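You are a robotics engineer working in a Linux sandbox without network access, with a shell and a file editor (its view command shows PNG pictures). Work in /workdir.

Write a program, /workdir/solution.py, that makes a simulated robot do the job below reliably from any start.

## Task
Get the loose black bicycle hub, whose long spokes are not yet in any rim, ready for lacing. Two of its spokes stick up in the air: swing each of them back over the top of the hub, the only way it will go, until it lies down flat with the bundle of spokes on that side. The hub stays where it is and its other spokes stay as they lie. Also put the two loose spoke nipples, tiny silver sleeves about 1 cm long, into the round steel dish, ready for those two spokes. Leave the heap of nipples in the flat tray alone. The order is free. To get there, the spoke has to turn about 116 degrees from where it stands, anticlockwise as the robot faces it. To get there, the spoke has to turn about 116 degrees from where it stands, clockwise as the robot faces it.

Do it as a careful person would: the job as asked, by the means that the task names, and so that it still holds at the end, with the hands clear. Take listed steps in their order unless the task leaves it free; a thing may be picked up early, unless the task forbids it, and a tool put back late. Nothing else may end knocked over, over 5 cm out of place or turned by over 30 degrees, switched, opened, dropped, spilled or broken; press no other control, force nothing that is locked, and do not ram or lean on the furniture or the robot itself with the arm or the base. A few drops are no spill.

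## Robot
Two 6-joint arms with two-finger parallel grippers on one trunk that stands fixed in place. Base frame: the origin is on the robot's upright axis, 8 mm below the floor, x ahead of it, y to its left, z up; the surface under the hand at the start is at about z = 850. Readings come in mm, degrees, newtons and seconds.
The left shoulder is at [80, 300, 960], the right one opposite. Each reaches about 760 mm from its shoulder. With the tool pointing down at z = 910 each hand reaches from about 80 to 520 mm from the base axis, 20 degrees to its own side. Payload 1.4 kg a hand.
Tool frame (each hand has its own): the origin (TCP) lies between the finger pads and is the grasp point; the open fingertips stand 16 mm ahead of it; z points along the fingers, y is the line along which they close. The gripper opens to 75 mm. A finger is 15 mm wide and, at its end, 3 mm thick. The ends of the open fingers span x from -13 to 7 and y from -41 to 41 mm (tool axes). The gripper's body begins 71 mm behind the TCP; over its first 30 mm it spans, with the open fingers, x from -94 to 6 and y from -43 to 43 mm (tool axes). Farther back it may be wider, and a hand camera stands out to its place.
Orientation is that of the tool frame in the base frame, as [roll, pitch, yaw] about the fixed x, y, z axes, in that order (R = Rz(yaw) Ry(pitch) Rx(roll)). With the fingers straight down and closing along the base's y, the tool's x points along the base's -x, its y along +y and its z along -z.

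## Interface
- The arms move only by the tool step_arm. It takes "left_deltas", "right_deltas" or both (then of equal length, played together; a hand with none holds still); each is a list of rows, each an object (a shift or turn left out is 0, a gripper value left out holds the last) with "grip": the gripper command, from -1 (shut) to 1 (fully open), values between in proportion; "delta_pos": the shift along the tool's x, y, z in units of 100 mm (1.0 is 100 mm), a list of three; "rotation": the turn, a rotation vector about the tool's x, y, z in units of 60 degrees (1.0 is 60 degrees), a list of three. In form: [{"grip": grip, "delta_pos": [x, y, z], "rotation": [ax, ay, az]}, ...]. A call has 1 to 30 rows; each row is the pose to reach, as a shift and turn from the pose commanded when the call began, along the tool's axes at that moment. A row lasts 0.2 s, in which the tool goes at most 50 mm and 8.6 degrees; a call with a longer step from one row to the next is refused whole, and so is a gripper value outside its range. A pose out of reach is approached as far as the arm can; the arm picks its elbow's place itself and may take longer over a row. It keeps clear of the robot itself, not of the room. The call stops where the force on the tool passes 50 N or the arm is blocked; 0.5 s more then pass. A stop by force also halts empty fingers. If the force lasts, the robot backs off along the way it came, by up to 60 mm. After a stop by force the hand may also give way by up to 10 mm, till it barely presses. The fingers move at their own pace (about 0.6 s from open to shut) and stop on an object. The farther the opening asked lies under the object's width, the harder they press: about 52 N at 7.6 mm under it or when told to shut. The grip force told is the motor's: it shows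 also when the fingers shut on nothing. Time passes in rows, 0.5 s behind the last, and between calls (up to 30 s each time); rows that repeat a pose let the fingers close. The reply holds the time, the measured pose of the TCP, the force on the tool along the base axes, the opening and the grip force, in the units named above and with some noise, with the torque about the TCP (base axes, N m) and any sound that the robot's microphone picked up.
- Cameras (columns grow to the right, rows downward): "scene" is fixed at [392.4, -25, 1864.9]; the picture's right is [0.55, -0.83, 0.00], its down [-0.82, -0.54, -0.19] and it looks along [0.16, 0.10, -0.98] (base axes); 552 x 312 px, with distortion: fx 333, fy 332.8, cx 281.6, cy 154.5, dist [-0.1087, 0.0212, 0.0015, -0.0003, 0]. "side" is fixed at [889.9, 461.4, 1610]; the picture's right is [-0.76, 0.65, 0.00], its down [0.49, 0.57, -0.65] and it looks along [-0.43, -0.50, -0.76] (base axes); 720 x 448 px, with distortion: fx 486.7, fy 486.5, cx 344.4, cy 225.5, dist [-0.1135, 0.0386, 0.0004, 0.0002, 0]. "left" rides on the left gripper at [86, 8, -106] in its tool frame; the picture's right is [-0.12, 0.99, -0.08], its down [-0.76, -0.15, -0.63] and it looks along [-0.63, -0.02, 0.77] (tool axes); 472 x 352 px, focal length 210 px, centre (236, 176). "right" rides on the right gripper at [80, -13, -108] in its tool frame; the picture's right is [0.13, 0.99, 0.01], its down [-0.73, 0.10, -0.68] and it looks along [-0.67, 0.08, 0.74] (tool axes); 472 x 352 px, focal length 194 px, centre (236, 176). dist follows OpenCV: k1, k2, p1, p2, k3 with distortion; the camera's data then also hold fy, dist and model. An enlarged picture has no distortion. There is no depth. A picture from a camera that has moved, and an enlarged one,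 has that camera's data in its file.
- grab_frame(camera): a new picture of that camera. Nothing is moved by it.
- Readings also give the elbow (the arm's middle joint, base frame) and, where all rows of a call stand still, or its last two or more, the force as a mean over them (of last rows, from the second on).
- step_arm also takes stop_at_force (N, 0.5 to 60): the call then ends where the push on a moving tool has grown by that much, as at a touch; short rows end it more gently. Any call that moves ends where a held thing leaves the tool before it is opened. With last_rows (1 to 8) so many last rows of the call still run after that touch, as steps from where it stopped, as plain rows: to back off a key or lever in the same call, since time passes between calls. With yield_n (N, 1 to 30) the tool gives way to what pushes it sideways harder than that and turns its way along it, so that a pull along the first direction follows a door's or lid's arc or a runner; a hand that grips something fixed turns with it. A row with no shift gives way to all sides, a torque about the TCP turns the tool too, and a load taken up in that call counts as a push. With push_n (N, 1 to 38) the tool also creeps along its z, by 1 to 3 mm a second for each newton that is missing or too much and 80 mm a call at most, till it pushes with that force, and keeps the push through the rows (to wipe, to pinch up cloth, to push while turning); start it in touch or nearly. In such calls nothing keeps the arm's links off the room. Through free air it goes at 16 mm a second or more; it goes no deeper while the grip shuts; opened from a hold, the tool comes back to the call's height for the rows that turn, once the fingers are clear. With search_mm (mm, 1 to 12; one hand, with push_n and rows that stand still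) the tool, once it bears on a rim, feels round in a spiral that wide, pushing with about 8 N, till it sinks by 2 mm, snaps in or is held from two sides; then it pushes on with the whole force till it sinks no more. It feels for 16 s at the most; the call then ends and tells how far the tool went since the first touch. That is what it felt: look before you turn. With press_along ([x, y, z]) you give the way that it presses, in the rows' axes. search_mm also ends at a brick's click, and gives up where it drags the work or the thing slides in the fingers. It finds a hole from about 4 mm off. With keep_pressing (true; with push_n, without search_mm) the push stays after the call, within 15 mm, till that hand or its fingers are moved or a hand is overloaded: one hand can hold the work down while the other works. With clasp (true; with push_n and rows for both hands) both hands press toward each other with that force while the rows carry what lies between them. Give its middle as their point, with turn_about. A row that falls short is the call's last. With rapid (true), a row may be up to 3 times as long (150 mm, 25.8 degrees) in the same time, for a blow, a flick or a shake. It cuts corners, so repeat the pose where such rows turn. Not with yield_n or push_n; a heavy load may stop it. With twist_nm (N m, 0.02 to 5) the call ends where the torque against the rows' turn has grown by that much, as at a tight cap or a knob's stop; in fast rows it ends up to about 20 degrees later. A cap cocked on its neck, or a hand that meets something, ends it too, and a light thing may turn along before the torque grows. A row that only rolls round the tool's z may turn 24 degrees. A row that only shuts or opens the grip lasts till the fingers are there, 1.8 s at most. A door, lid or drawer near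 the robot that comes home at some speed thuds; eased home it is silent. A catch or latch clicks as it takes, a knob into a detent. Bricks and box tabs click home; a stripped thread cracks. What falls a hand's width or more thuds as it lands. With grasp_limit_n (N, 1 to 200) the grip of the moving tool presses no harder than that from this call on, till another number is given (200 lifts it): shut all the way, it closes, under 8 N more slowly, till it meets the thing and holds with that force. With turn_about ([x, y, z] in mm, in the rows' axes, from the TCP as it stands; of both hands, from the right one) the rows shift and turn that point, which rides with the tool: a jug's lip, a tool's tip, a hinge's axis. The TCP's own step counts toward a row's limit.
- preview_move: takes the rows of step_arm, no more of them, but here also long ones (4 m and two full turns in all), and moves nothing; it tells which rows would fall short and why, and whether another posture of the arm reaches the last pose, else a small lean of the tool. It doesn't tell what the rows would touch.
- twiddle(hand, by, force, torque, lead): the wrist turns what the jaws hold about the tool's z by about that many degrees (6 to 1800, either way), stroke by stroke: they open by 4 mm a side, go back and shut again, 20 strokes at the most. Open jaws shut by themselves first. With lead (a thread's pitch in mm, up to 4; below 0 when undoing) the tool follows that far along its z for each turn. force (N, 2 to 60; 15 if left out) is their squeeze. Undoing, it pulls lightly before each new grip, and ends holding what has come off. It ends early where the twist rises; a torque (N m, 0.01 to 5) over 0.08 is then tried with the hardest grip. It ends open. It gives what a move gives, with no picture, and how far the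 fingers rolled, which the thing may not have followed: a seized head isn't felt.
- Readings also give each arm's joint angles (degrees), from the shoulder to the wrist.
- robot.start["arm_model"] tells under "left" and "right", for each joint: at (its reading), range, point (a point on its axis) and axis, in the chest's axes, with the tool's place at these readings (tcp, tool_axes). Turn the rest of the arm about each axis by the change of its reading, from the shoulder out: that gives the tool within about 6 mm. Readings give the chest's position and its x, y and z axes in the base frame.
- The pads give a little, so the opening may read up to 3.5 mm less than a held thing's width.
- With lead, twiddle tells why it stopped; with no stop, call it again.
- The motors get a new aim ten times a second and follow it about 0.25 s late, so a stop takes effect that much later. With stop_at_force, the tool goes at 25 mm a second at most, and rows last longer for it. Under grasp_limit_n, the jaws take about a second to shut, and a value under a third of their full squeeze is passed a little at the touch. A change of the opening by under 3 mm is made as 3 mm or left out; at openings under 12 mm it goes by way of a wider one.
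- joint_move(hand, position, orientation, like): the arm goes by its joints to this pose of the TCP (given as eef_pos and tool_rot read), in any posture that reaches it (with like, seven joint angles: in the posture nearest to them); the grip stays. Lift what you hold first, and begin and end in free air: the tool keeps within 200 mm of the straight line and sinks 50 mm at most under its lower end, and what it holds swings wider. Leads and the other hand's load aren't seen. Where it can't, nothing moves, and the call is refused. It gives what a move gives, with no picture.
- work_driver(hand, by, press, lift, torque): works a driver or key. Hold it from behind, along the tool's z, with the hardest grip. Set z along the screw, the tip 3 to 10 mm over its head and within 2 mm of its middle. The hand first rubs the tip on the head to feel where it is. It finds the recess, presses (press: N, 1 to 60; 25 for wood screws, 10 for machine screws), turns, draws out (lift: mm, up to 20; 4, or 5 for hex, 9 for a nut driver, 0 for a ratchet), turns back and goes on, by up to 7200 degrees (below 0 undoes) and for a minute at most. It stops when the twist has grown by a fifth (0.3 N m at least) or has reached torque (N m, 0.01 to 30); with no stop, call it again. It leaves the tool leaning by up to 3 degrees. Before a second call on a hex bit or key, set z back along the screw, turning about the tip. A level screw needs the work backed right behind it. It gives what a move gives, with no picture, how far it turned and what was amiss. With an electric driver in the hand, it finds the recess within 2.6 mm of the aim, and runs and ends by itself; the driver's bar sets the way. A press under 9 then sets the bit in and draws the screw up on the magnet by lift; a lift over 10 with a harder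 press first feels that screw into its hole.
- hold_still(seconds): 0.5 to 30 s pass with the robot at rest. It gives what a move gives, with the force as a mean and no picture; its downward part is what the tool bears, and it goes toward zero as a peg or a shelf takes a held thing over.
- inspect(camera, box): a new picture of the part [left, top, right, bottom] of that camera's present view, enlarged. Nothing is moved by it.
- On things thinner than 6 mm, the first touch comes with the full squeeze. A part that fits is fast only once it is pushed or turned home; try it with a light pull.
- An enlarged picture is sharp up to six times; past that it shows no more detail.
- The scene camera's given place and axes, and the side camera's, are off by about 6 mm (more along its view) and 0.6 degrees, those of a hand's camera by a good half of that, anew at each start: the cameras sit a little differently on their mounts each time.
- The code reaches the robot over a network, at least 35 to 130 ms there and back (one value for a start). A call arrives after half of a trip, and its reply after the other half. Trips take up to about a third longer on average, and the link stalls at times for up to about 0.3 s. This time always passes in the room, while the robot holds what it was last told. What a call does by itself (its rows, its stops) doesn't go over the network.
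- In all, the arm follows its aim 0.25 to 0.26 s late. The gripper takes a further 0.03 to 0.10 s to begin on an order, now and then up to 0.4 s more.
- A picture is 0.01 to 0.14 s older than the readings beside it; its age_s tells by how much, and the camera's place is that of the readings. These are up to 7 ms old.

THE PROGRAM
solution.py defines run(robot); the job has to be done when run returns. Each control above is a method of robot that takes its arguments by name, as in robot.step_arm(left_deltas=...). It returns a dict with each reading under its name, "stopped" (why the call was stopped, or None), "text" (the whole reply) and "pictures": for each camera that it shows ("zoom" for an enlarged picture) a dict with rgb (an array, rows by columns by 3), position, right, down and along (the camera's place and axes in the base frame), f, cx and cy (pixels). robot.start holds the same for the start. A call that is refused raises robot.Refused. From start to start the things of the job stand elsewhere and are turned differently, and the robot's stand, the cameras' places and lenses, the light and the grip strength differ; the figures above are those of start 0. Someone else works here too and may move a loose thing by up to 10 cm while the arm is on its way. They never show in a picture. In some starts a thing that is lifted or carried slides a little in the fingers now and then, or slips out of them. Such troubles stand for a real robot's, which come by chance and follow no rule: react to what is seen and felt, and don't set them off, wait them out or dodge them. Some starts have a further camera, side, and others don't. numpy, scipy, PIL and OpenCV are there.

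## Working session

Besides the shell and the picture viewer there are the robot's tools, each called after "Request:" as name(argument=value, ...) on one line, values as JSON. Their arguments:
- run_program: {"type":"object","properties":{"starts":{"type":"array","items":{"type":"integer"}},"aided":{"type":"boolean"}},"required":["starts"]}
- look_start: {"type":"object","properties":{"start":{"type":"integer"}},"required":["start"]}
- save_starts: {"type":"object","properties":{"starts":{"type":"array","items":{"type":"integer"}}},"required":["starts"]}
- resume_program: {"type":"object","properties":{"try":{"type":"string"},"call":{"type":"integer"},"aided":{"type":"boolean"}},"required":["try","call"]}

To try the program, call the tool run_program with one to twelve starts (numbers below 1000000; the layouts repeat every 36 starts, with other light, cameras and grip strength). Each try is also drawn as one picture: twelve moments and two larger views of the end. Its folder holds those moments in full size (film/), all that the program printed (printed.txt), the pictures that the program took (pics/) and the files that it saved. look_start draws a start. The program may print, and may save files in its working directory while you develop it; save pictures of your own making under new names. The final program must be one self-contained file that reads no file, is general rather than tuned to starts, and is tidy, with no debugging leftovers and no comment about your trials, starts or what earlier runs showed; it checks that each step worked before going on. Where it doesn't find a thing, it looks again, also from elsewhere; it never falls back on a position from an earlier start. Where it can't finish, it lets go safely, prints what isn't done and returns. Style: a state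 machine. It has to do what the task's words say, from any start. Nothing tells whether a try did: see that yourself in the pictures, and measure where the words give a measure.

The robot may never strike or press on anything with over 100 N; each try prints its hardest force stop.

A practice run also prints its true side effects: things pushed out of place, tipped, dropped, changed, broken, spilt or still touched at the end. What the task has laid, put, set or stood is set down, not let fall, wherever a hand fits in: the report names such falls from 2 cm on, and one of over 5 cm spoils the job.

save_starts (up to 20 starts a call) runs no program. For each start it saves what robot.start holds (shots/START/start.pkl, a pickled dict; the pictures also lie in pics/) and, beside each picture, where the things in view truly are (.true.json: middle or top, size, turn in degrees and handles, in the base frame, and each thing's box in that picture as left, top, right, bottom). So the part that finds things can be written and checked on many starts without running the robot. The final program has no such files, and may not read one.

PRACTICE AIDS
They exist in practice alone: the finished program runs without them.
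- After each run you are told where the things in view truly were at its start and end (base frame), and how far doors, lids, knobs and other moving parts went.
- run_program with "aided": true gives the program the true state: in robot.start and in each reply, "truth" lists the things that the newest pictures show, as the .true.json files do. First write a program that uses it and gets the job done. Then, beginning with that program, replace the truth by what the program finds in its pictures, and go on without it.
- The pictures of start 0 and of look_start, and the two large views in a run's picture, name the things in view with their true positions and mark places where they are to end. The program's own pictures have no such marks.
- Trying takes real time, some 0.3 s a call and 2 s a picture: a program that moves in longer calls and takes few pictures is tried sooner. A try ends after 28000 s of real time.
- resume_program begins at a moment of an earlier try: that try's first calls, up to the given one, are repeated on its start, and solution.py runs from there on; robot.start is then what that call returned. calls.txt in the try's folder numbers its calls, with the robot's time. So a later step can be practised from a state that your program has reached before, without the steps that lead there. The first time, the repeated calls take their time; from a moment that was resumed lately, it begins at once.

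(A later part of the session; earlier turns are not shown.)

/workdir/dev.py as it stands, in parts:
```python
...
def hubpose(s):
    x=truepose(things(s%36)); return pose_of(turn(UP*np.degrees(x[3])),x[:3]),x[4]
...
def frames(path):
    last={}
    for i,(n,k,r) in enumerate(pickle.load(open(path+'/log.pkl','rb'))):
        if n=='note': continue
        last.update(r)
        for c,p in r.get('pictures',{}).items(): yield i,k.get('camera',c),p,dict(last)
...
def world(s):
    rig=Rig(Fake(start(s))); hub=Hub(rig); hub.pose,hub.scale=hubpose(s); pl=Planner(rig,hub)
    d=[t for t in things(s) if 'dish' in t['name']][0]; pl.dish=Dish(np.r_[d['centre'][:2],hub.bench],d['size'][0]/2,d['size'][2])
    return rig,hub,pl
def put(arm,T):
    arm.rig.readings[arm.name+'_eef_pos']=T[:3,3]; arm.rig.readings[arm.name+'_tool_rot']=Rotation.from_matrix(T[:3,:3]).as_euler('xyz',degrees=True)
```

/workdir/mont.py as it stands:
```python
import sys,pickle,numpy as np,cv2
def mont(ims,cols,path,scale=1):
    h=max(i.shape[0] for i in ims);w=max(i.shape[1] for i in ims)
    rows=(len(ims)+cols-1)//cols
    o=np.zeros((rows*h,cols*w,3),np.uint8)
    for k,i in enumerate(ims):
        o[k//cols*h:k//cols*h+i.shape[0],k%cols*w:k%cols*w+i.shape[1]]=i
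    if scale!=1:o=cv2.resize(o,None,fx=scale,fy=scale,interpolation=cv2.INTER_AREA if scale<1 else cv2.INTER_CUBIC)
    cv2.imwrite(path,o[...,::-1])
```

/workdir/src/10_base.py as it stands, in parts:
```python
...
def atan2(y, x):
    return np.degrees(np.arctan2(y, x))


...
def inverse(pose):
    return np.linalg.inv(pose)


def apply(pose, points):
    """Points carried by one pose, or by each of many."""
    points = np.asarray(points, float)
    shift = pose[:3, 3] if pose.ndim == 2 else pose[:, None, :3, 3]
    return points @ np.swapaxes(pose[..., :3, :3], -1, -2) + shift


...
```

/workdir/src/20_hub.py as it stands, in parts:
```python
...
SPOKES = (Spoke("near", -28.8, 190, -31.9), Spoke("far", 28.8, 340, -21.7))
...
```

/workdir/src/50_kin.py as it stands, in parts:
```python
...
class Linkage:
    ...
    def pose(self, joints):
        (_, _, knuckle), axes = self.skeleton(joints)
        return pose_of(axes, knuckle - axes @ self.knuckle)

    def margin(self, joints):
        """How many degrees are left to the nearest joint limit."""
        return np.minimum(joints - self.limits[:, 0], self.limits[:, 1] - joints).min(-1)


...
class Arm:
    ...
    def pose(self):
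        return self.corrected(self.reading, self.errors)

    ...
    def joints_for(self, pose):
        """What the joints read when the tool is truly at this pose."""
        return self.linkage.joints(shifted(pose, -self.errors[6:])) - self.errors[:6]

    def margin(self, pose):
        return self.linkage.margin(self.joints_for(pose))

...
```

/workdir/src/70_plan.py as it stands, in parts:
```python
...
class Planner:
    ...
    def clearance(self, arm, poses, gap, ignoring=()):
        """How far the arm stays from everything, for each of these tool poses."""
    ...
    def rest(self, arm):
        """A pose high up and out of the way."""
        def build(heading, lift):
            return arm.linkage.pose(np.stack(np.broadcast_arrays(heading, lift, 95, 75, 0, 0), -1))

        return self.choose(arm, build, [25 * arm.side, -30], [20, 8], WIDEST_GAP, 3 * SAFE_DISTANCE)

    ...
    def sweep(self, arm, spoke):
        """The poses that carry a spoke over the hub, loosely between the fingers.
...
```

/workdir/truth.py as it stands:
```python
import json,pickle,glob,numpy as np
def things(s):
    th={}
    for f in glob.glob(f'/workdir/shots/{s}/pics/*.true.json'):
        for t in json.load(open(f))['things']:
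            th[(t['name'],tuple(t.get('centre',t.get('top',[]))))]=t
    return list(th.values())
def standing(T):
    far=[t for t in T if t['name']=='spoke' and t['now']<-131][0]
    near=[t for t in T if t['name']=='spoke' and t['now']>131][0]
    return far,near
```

```bash
cd /workdir && ls runs runs/007_start17 runs/007_start17/pics | head -120; cat runs/007_start17/out.txt | head -70; cat t19.py t20.py t15.py t16.py; python3 -c "
from truth import *
for t in things(0):
    if t['name']!='spoke' : print(t)
" | cut -c1-300 | head -50
```

```text
runs:
003_start0
004_start1
005_start0
005_start1
006_start1
007_start17
007_start3
007_start31

runs/007_start17:
calls.txt
film
film.png
log.pkl
out.txt
pics
printed.txt
sights.pkl
solution.py

runs/007_start17/pics:
000_left.json
000_left.png
000_right.json
000_right.png
000_scene.json
000_scene.png
000_side.json
000_side.png
001_scene.json
001_scene.png
002_zoom.json
002_zoom.png
003_zoom.json
003_zoom.png
009_zoom.json
009_zoom.png
010_zoom.json
010_zoom.png
013_left.json
013_left.png
016_left.json
016_left.png
019_left.json
019_left.png
022_left.json
022_left.png
023_zoom.json
023_zoom.png
024_zoom.json
024_zoom.png
026_left.json
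026_left.png
029_zoom.json
029_zoom.png
031_zoom.json
031_zoom.png
032_left.json
032_left.png
038_left.json
038_left.png
039_zoom.json
039_zoom.png
041_left.json
041_left.png
042_zoom.json
042_zoom.png
045_left.json
045_left.png
047_left.json
047_left.png
050_left.json
050_left.png
054_left.json
054_left.png
055_zoom.json
055_zoom.png
056_zoom.json
056_zoom.png
058_left.json
058_left.png
061_zoom.json
061_zoom.png
063_zoom.json
063_zoom.png
064_left.json
064_left.png
071_left.json
071_left.png
072_zoom.json
072_zoom.png
075_left.json
075_left.png
076_zoom.json
076_zoom.png
078_left.json
078_left.png
081_left.json
081_left.png
084_left.json
084_left.png
086_zoom.json
086_zoom.png
087_zoom.json
087_zoom.png
search scene 0.85
search scene 0.93
hub False [424.  404.8 724.3] 41.6 0.970 None
track side 0.92
hub False [432.2 393.6 781.7] 41.7 0.916 None
track left 0.82
hub False [429.6 389.8 778.9] 41.8 0.918 [ 0.4  0.3 -0.2 -0.3 -1.3 -1.5]
track left 0.79
hub False [428.6 389.6 777.8] 41.9 0.919 [ 0.6  0.1 -0.2 -0.1 -1.2 -1.3]
track left 0.83
hub False [428.  388.8 776.9] 41.9 0.920 [ 0.4  0.2 -0.3  0.2 -1.4 -1.6]
spoke near 0.57 -31.7 2.0 [0.7, 0.49, 0.55]
spoke far 0.76 -24.9 3.6 [-1.0, 0.69, 0.84]
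left cost 3.6867314710950434 12.984575796850407
track scene 0.94
hub False [428.  388.8 776.9] 41.9 0.920 None
track side 0.92
hub False [428.  388.8 776.9] 41.9 0.920 None
in [-0.4 -0.3 -0.4  2.1 -0.8  0.5] [((-131.8, -2.4), (-131.8, -2.4)), ((131.8, 2.3), (131.8, 2.3))]
mid [-0.7 -1.2  0.   1.  -1.2  3.9] [((-131.8, -2.4), (-131.8, -2.1)), ((131.8, 2.3), (59.1, -1.6))]
end [-0.1 -0.4  0.4 -0.5  3.   2.3] [((-131.8, -2.4), (-131.8, -2.1)), ((131.8, 2.3), (13.6, -1.9))] tip 33.71686904424712
out [((-131.8, -2.4), (-131.8, -2.4)), ((131.8, 2.3), (4.9, 2.2))]
up [((-131.8, -2.4), (-131.8, -2.4)), ((131.8, 2.3), (4.9, 2.2))]
lookout 0.12451648124167357
lookout 0.0023532983729202825
track left 0.80
hub False [427.7 389.1 776.7] 41.9 0.920 [ 0.4  0.2 -0.2  0.1 -1.3 -1.6]
track left 0.77
hub False [427.5 389.3 776.5] 41.9 0.920 [ 0.5  0.2 -0.2  0.1 -1.4 -1.5]
track left 0.78
hub False [426.8 389.2 775.5] 41.9 0.921 [ 0.3  0.2 -0.2  0.3 -1.3 -1.8]
spoke near 0.65 -6.7 -35.2 [0.62, 1.0, 0.46]
spoke far 0.72 -21.1 -3.2 [-1.0, 0.68, 0.75]
left cost 7.274951668322708 14.01345367248939
track scene 0.92
hub False [426.8 389.2 775.5] 41.9 0.921 None
track side 0.90
hub False [426.8 389.2 775.5] 41.9 0.921 None
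in [-0.2 -0.2 -0.2  0.4  1.1  3.1] [((-131.8, -2.4), (-131.8, -2.4)), ((131.8, 2.3), (4.9, 2.2))]
mid [-0.5  1.  -0.3 -0.9 -1.2 -5.6] [((-131.8, -2.4), (-64.1, -1.1)), ((131.8, 2.3), (4.9, 2.2))]
end [ 1.  -0.   0.1  0.1  3.8  2.1] [((-131.8, -2.4), (-23.2, 0.6)), ((131.8, 2.3), (4.9, 2.2))] tip 34.43663991296751
out [((-131.8, -2.4), (-15.8, 2.5)), ((131.8, 2.3), (4.9, 2.2))]
up [((-131.8, -2.4), (-15.8, 2.5)), ((131.8, 2.3), (4.9, 2.2))]
lookout 12.27368522378849
lookout 0.8257852410949079
track left 0.79
hub False [426.7 389.2 775.7] 41.9 0.921 [ 0.3  0.2 -0.2  0.3 -1.3 -1.7]
track left 0.77
hub False [426.9 390.  775.5] 41.9 0.921 [ 0.4  0.4 -0.3  0.2 -1.3 -1.6]
track left 0.80
hub False [426.8 389.9 775.2] 41.9 0.921 [ 0.4  0.4 -0.3  0.3 -1.3 -1.7]
spoke near 0.66 -6.9 -35.2 [0.61, 0.93, 0.54]
spoke far 0.48 10.3 -36.0 [0.54, 0.41, 0.5]
track scene 0.88
hub False [426.8 389.9 775.2] 41.9 0.921 None
track side 0.86
hub False [426.8 389.9 775.2] 41.9 0.921 None
from dev import *
# replay the sightings of runs and keep calibrated views
for run in sorted(glob.glob(sys.argv[1])):
    s=int(run.split('start')[1]); H,k=hubpose(s); L=pickle.load(open(run+'/log.pkl','rb'))
    rig=Rig(Fake(L[0][2])); hub=Hub(rig); hub.raised={}; out=[]
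    for a in rig.arms.values(): a.mount=mount_shift(rig.lenses[a.name],a.reading,a.gap)[0]
    for i,c,p,r in frames(run):
        if i==0: continue
        rig.readings=r; v=rig.view(c,p)
        if c in rig.fixed and any(c==x[0] for x in hub.sightings): continue
        if c not in rig.fixed and (p['f']>260 or not v.sees(H[:3,3]) or np.linalg.norm(v.origin-H[:3,3])<320 or v.pose[2,2]<-.6): continue
        pl=hub.match(v)
        if pl is not None: hub.add(v,pl); out.append((i,v,pl))
        if pl is not None and len(out) in(2,5,8): print(run,i,c,hub.pose[:3,3]-H[:3,3],'%.3f'%(hub.scale-k),[a.errors for a in rig.arms.values() if a.name==c])
    pickle.dump([(i,v.__dict__,pl) for i,v,pl in out],open(run+'/sights.pkl','wb'))
import dev; dev.P=lambda *a:print(*a[1:],end=' | ')
from dev import *
def V(d): v=View.__new__(View); v.__dict__=d; return v
for run in sorted(glob.glob('runs/007*')):
    S=[(V(v),pl) for i,v,pl in pickle.load(open(run+'/sights.pkl','rb')) if v['camera'] in('left','right')]
    for j in range(0,len(S),3):
        print(run[5:],j,end=' '); t0=time.time()
        for sp in SPOKES: raised_stance(S[j:j+3],sp)
        print('%.1f'%(time.time()-t0))
from dev import *
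A=[]
def one(v,s,tag):
    H,k=hubpose(s); d=[t for t in things(s) if 'dish' in t['name']][0]
    t0=time.time(); D,sc=find_dish(v,apply(H,np.array([-230,40,-33.2])*k),330,k); dt=time.time()-t0
    e=D.centre[:2]-d['centre'][:2]
    v.hide(np.r_[circle(np.array(d['centre'])+25*UP,100),circle(np.array(d['centre'])-22*UP,90)]); _,sc2=find_dish(v,apply(H,np.array([-230,40,-33.2])*k),330,k)
    A.append([sc,sc2,np.linalg.norm(e),D.radius-d['size'][0]/2,dt])
    if sc<.55 or A[-1][2]>15: print(s,tag,'%.2f %.2f'%(sc,sc2),e,A[-1][3])
for s in range(36):
    st=start(s)
    for c in('scene','side'): one(mkview(c,st['pictures'][c],st),s,c)
print(np.percentile(A,[0,10,50,90,100],axis=0).round(2).tolist())
import re
src=open('src/70_plan.py').read().replace("        return poses, faults @","        self.dbg=wish+min(fits, key=lambda fit: fit.cost).x*leeway\n        return poses, faults @")
import dev; exec(src,dev.__dict__)
from dev import *
for s in (0,1,3,8,11,17,23,24,31):
    rig,hub,pl=world(s); t0=time.time(); line=f'{s:2d} '
    for a in rig.arms.values(): put(a,pl.rest(a)[0][0])
    for sp in SPOKES:
        R=[]
        for a in rig.arms.values(): p,c=pl.sweep(a,sp); R.append((c,a.name,p,pl.dbg))
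        c,n,p,d=min(R,key=lambda r:r[0]); a=rig.arms[n]; cl=pl.clearance(a,p,13,(sp,))
        line+=f'| {n[0]} {c:4.1f} '+(str(d.round().astype(int))+' m%3.0f cl%3.0f%3.0f'%(a.margin(p).min(),cl[:20].min(),cl[-1]))
        del hub.raised[sp]
    print(line,'%.1fs'%(time.time()-t0))
{'name': 'spoke nipple', 'centre': [525.0, -56.0, 853.0], 'size': [6.0, 6.0, 13.0], 'yaw': -93.0, 'tilt': 82, 'foot_top_z': [849.0, 857.0]}
{'name': 'steel parts dish', 'centre': [465.0, 55.0, 875.0], 'size': [169.0, 165.0, 49.0], 'yaw': 72.0, 'tilt': 0, 'foot_top_z': [850.0, 899.0], 'box': [0, 200, 60, 310]}
{'name': 'rear axle nut', 'centre': [420.0, -620.0, 855.0], 'size': [18.0, 16.0, 10.0], 'yaw': -74.0, 'tilt': 0, 'foot_top_z': [850.0, 860.0]}
```

View /workdir/start0/pics/000_side.png

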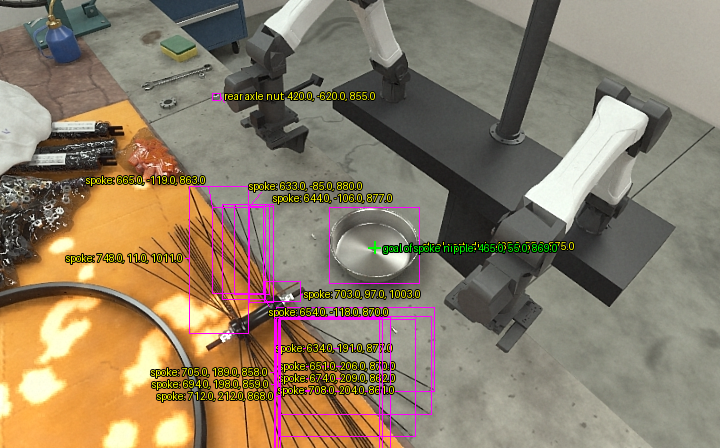

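```bash
cd /workdir && cat > t21.py <<'E'
from dev import *
for s in range(40):
    H,k=hubpose(s); T=things(s)
    d=[t for t in T if 'dish' in t['name']][0]
    print(s,'k%.2f'%k,H[:3,3],'%.0f'%atan2(H[1,0],H[0,0]),'D',(apply(inverse(H),d['centre'])/k)[:2].round(),d['size'],[( (apply(inverse(H),t['centre'])/k)[:2].round().tolist(),t['centre'][:2],round(np.hypot(*np.subtract(t['centre'],d['centre'])[:2])-d['size'][0]/2)) for t in T if 'nipple' in t['name']])
E
python3 t21.py; python3 -c "
from truth import *
import collections
c=collections.Counter(t['name'] for s in range(36) for t in things(s)); print(c)"
```

```text
0 k1.03 [725.1  42.8 884.5] -3 D [-252.   -2.] [169.0, 165.0, 49.0] [([-188.0, -106.0], [525.0, -56.0], 42)]
1 k0.90 [623.7  16.9 772.1] -3 D [-261.  -28.] [132.0, 129.0, 39.0] []
2 k0.90 [569.6 107.5 751.9] 2 D [-267.   88.] [134.0, 130.0, 37.0] []
3 k1.02 [696.4 -14.8 878.3] 4 D [-238.   33.] [166.0, 162.0, 47.0] [([-189.0, -106.0], [512.0, -138.0], 69)]
4 k0.89 [598.3  71.7 761.6] 6 D [-289.   32.] [139.0, 136.0, 38.0] []
5 k1.03 [659.9  39.2 874.2] -4 D [-281.   92.] [154.0, 150.0, 47.0] []
6 k0.92 [610.7  36.3 781.4] -6 D [-288.   89.] [138.0, 135.0, 42.0] [([-174.0, 121.0], [464.0, 163.0], 40)]
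7 k0.91 [553.4  54.4 768.1] -1 D [-283.   -4.] [149.0, 145.0, 43.0] []
8 k0.89 [567.5  92.1 754.9] 6 D [-201.   11.] [131.0, 127.0, 36.0] []
9 k0.91 [559.9  -6.4 766.7] -4 D [-192.   10.] [140.0, 136.0, 38.0] [([-174.0, 121.0], [408.0, 114.0], 33)]
10 k0.91 [571.2  16.  762.8] -1 D [-227.  -15.] [144.0, 140.0, 41.0] []
11 k1.03 [687.8  -1.2 880.5] -1 D [-219.   35.] [169.0, 165.0, 44.0] [([-188.0, -106.0], [493.0, -107.0], 64)]
12 k0.93 [609.8  46.1 789.6] -5 D [-281.   -6.] [142.0, 138.0, 43.0] []
13 k0.91 [632.6  81.5 776.8] 1 D [-268.    5.] [146.0, 143.0, 43.0] [([-175.0, 121.0], [473.0, 189.0], 62)]
14 k0.89 [635.7 -35.6 763.7] -6 D [-209.  -29.] [145.0, 142.0, 40.0] [([-185.0, -131.0], [459.0, -135.0], 21)]
15 k1.03 [666.  -39.5 884.4] -4 D [-187.    4.] [152.0, 148.0, 43.0] [([-189.0, -106.0], [464.0, -135.0], 37), ([-178.0, 145.0], [494.0, 123.0], 70)]
16 k0.99 [588.9  92.6 845.5] 2 D [-274.   41.] [160.0, 156.0, 44.0] [([-190.0, -105.0], [404.0, -17.0], 87), ([-179.0, 146.0], [407.0, 231.0], 59)]
17 k0.92 [424.8 388.8 778.3] 42 D [-273.   12.] [151.0, 148.0, 42.0] [([-174.0, 120.0], [232.0, 364.0], 60)]
18 k0.89 [620.8  94.5 760.3] 1 D [-211.   -4.] [145.0, 141.0, 41.0] []
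19 k1.00 [676.5  40.4 839.8] 0 D [-275.   32.] [146.0, 142.0, 46.0] [([-190.0, -105.0], [488.0, -66.0], 88)]
20 k0.91 [611.6 -57.2 770.6] -6 D [-222.  -18.] [137.0, 133.0, 37.0] []
21 k0.92 [573.2  22.9 782.4] -1 D [-200.    3.] [138.0, 134.0, 44.0] [([-185.0, -130.0], [401.0, -94.0], 55)]
22 k1.00 [626.4  66.  857.2] 4 D [-247.    9.] [149.0, 145.0, 47.0] [([-189.0, -105.0], [445.0, -52.0], 54), ([-178.0, 146.0], [438.0, 199.0], 78)]
23 k1.02 [690.5  -1.7 868.5] 7 D [-238.    1.] [160.0, 156.0, 46.0] [([-178.0, 145.0], [493.0, 124.0], 79)]
24 k1.03 [676.7 -35.4 878.6] -4 D [-240.   43.] [159.0, 155.0, 44.0] [([-188.0, -106.0], [475.0, -130.0], 83), ([-178.0, 145.0], [505.0, 127.0], 44)]
25 k0.90 [582.1  81.4 765.8] 1 D [-221.   18.] [144.0, 141.0, 41.0] [([-185.0, -131.0], [418.0, -39.0], 66)]
26 k0.92 [550.6  21.2 769.6] -4 D [-212.   -6.] [147.0, 143.0, 38.0] [([-185.0, -130.0], [374.0, -87.0], 43)]
27 k0.91 [561.3 -28.2 765.8] -4 D [-212.  -21.] [151.0, 147.0, 42.0] []
28 k1.03 [681.1 -10.9 870.4] -4 D [-290.   46.] [162.0, 158.0, 43.0] [([-189.0, -106.0], [480.0, -106.0], 107), ([-178.0, 145.0], [509.0, 150.0], 72)]
29 k1.02 [591.7 -67.5 867.6] -5 D [-278.  149.] [161.0, 157.0, 42.0] [([-188.0, -106.0], [391.0, -160.0], 196), ([-178.0, 144.0], [422.0, 94.0], 22)]
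30 k0.92 [561.4  61.7 782.4] -0 D [-272.   33.] [155.0, 152.0, 39.0] [([-185.0, -131.0], [390.0, -58.0], 94)]
31 k1.03 [726.5  25.3 867.2] -2 D [-283.   14.] [172.0, 167.0, 47.0] [([-189.0, -106.0], [529.0, -76.0], 71), ([-178.0, 145.0], [550.0, 181.0], 86)]
32 k1.03 [637.4  23.1 867.2] -3 D [-289.   98.] [172.0, 168.0, 44.0] [([-188.0, -106.0], [438.0, -75.0], 148)]
33 k1.03 [607.8  31.7 864.9] -1 D [-276.   47.] [153.0, 149.0, 49.0] [([-189.0, -106.0], [411.0, -73.0], 105), ([-178.0, 145.0], [428.0, 185.0], 66)]
34 k1.02 [590.7  86.2 857.4] 4 D [-207.    2.] [159.0, 155.0, 45.0] [([-178.0, 145.0], [399.0, 220.0], 69)]
35 k0.93 [584.8   2.4 791.8] -6 D [-228.    1.] [143.0, 139.0, 41.0] []
36 k1.03 [725.1  42.8 884.5] -3 D [-252.   -2.] [169.0, 165.0, 49.0] [([-188.0, -106.0], [525.0, -56.0], 42), ([-177.0, 145.0], [550.0, 202.0], 85)]
37 k0.90 [623.7  16.9 772.1] -3 D [-261.  -28.] [132.0, 129.0, 39.0] [([-175.0, 121.0], [473.0, 135.0], 89)]
38 k0.90 [569.6 107.5 751.9] 2 D [-267.   88.] [134.0, 130.0, 37.0] []
39 k1.02 [696.4 -14.8 878.3] 4 D [-238.   33.] [166.0, 162.0, 47.0] [([-179.0, 144.0], [503.0, 119.0], 46)]
Counter({'spoke': 485, 'steel parts dish': 36, 'spoke nipple': 32, 'rear axle nut': 5, 'spoked rear hub': 4, 'front axle nut': 4, 'spoke key': 3, 'reflector bag': 3, 'spanner': 2, 'tiny yellow leaf': 1, 'sponge': 1})
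```

```bash
cd /workdir && cat > t22.py <<'E'
from dev import *
ims=[]
for run in sorted(glob.glob('runs/007*')):
    F=list(frames(run))
    for j,(i,c,p,r) in enumerate(F):
        if c in('left','right') and p['f']>260:
            print(run,i,c,p['f'],p['rgb'].shape)
            ims.append(cv2.resize(np.uint8(p['rgb']),(472,352),interpolation=cv2.INTER_AREA))
mont(ims,4,'v/a.png')
E
python3 t22.py
```

```text
runs/007_start17 31 left 792.5 (352, 472, 3)
runs/007_start17 34 left 1280.7 (352, 472, 3)
runs/007_start17 58 left 837.1 (352, 472, 3)
runs/007_start17 61 left 1085.8 (352, 472, 3)
runs/007_start3 33 right 893.7 (352, 472, 3)
runs/007_start3 36 right 1108.6 (352, 472, 3)
runs/007_start31 33 right 892.3 (352, 472, 3)
runs/007_start31 36 right 1220.0 (352, 472, 3)
runs/007_start31 60 left 921.9 (352, 472, 3)
runs/007_start31 63 left 1328.4 (352, 472, 3)
```

View /workdir/v/a.png

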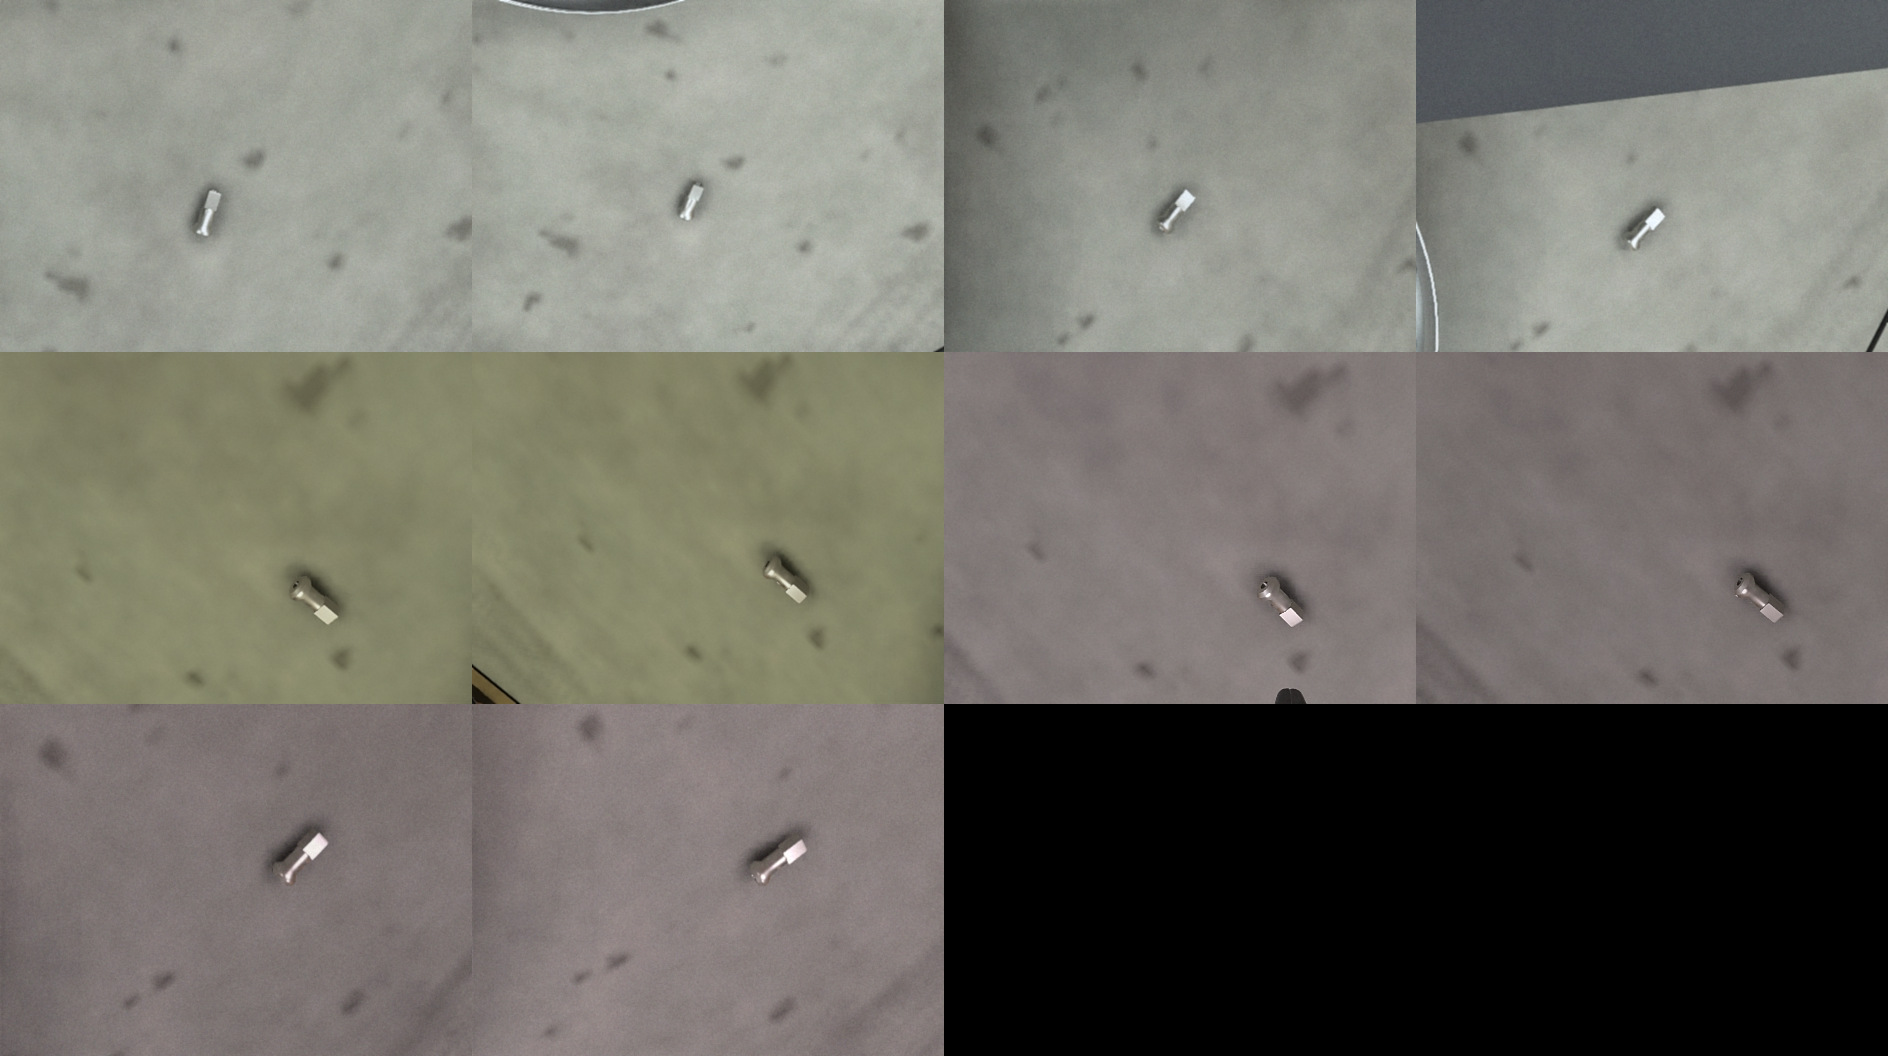

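```bash
cd /workdir && cat > t22.py <<'E'
from dev import *
ims=[]
for run in sorted(glob.glob('runs/007*')):
    F=list(frames(run)); n=0
    for j,(i,c,p,r) in enumerate(F):
        if c in('scene','side') and 5<i<13:
            print(run,i,c,p['f'],p['rgb'].shape)
            ims.append(cv2.resize(np.uint8(p['rgb']),(720,430),interpolation=cv2.INTER_CUBIC))
mont(ims,2,'v/a.png')
E
python3 t22.py; cat runs/007_start17/calls.txt | cut -c1-100 | head -20
```

```text
runs/007_start17 8 scene 820.9 (315, 552, 3)
runs/007_start17 9 side 1720.9 (450, 720, 3)
runs/007_start3 8 scene 510.0 (315, 552, 3)
runs/007_start3 9 side 682.7 (450, 720, 3)
runs/007_start31 8 scene 484.8 (315, 552, 3)
runs/007_start31 9 side 890.3 (450, 720, 3)
1 0.2 s grab_frame
2 0.7 s inspect
3 1.3 s inspect
4 2.8 s step_arm
5 6.7 s step_arm
6 7.7 s step_arm
7 11.6 s step_arm
8 11.7 s inspect
9 11.8 s inspect
10 14.6 s step_arm
11 14.7 s grab_frame
12 18.7 s step_arm
13 18.8 s grab_frame
14 24.4 s step_arm
15 24.5 s grab_frame
16 30.0 s step_arm
17 30.1 s grab_frame
18 30.2 s inspect
19 30.5 s inspect
20 32.2 s step_arm
```

View /workdir/v/a.png

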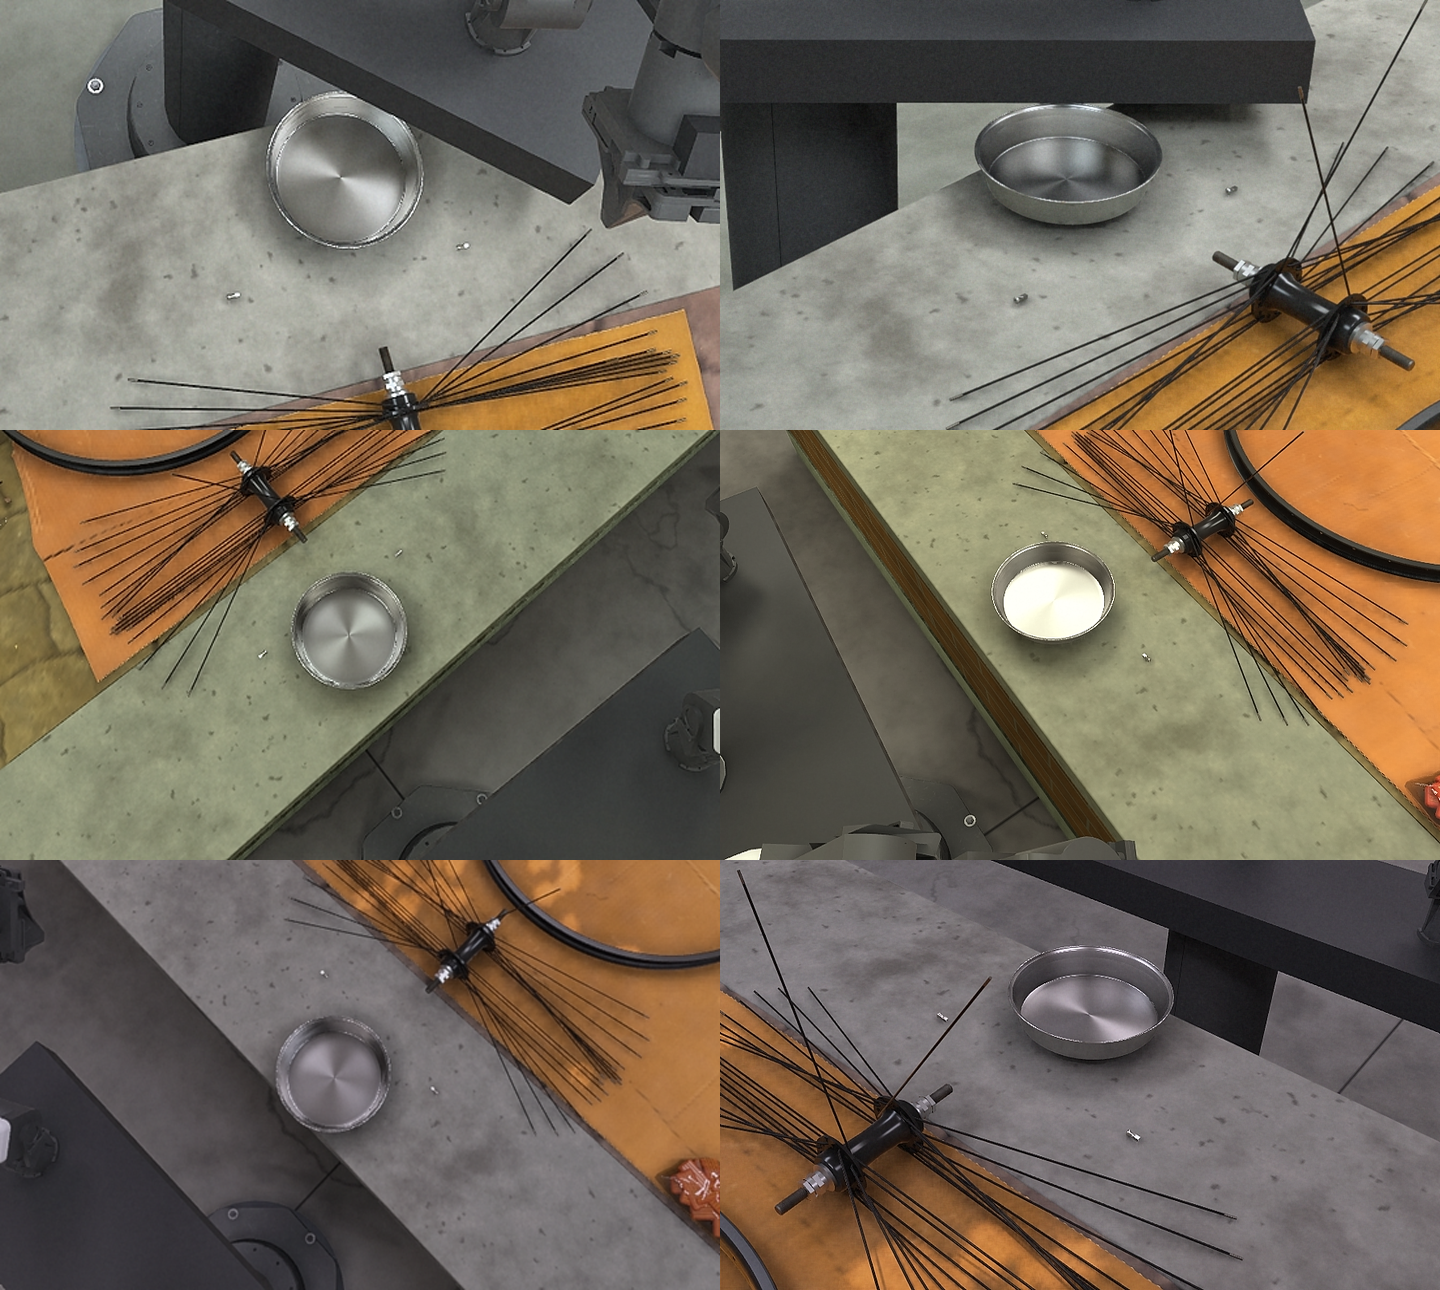

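```bash
cd /workdir && cat > t16.py <<'E'
import re
src=open('src/70_plan.py').read().replace("        return poses, faults @","        self.dbg=wish+min(fits, key=lambda fit: fit.cost).x*leeway\n        return poses, faults @")
import dev; exec(src,dev.__dict__)
from dev import *
dx=float(sys.argv[1])
for s in (eval(sys.argv[2]) if len(sys.argv)>2 else range(36)):
    rig,hub,pl=world(s); t0=time.time(); line=f'{s:2d} '; hub.pose[0,3]+=dx; cs=[]
    for a in rig.arms.values(): put(a,pl.rest(a)[0][0])
    for sp in SPOKES:
        R=[]
        for a in rig.arms.values(): p,c=pl.sweep(a,sp); R.append((c,-a.margin(p).min(),a.name,p,pl.dbg))
        c,_,n,p,d=min(R,key=lambda r:r[:2]); a=rig.arms[n]; cl=pl.clearance(a,p,13,(sp,)); m=a.margin(p); q=a.joints_for(p[m.argmin()]); j=np.minimum(q-a.linkage.limits[:,0],a.linkage.limits[:,1]-q).argmin()
        line+=f'| {n[0]} {c:4.1f} '+(str(d.round().astype(int))+' m%3.0f@%d j%d cl%3.0f%3.0f'%(m.min(),m.argmin(),j,cl[:20].min(),cl[-1])); cs.append(c)
        del hub.raised[sp]
    if max(cs)>12 or len(sys.argv)>2: print(line,'%.1fs'%(time.time()-t0))
E
python3 t16.py 8
```

```text
 0 | r 19.3 [104  87 -18  -3  32  14  -6   9] m 10@0 j2 cl 19 10| l 25.7 [196  86 -20   1  28  18   7   0] m  5@0 j2 cl 19 10 3.0s
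 3 | r  0.6 [203  86   3   0  32   8   0   8] m 15@0 j2 cl 35 10| l 33.0 [185  85 -29  -1  31  19   3   2] m  4@0 j2 cl 19 10 3.7s
23 | r  0.4 [207  86   3   0  32   6   0   8] m 15@0 j2 cl 34 10| l 15.5 [202  85 -23   4  31  19  -9   8] m 10@0 j2 cl 20 10 3.1s
31 | r 11.3 [118  86 -11  -1  32  17  -1   9] m 13@0 j2 cl 20 10| l  inf [190  86 -23   1  26  18   0 -13] m -5@0 j2 cl 17 10 2.9s
```

```bash
cd /workdir && cat > t22.py <<'E'
from dev import *
ims=[]
for run in sorted(glob.glob('runs/007*')):
    F=list(frames(run))
    for j,(i,c,p,r) in enumerate(F[:-1]):
        if c in('left','right') and F[j+1][2]['f']>260 and F[j+1][1]==c:
            print(run,i,c,p['f'],p['rgb'].shape)
            ims.append(np.uint8(p['rgb']))
mont(ims[1::2]+ims[:1],3,'v/a.png')
E
python3 t22.py
```

```text
runs/007_start17 30 left 211.6 (352, 472, 3)
runs/007_start17 33 left 211.6 (352, 472, 3)
runs/007_start17 57 left 211.6 (352, 472, 3)
runs/007_start17 60 left 211.6 (352, 472, 3)
runs/007_start3 32 right 185.6 (352, 472, 3)
runs/007_start3 35 right 185.6 (352, 472, 3)
runs/007_start31 32 right 207.9 (352, 472, 3)
runs/007_start31 35 right 207.9 (352, 472, 3)
runs/007_start31 59 left 222.7 (352, 472, 3)
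runs/007_start31 62 left 222.7 (352, 472, 3)
```

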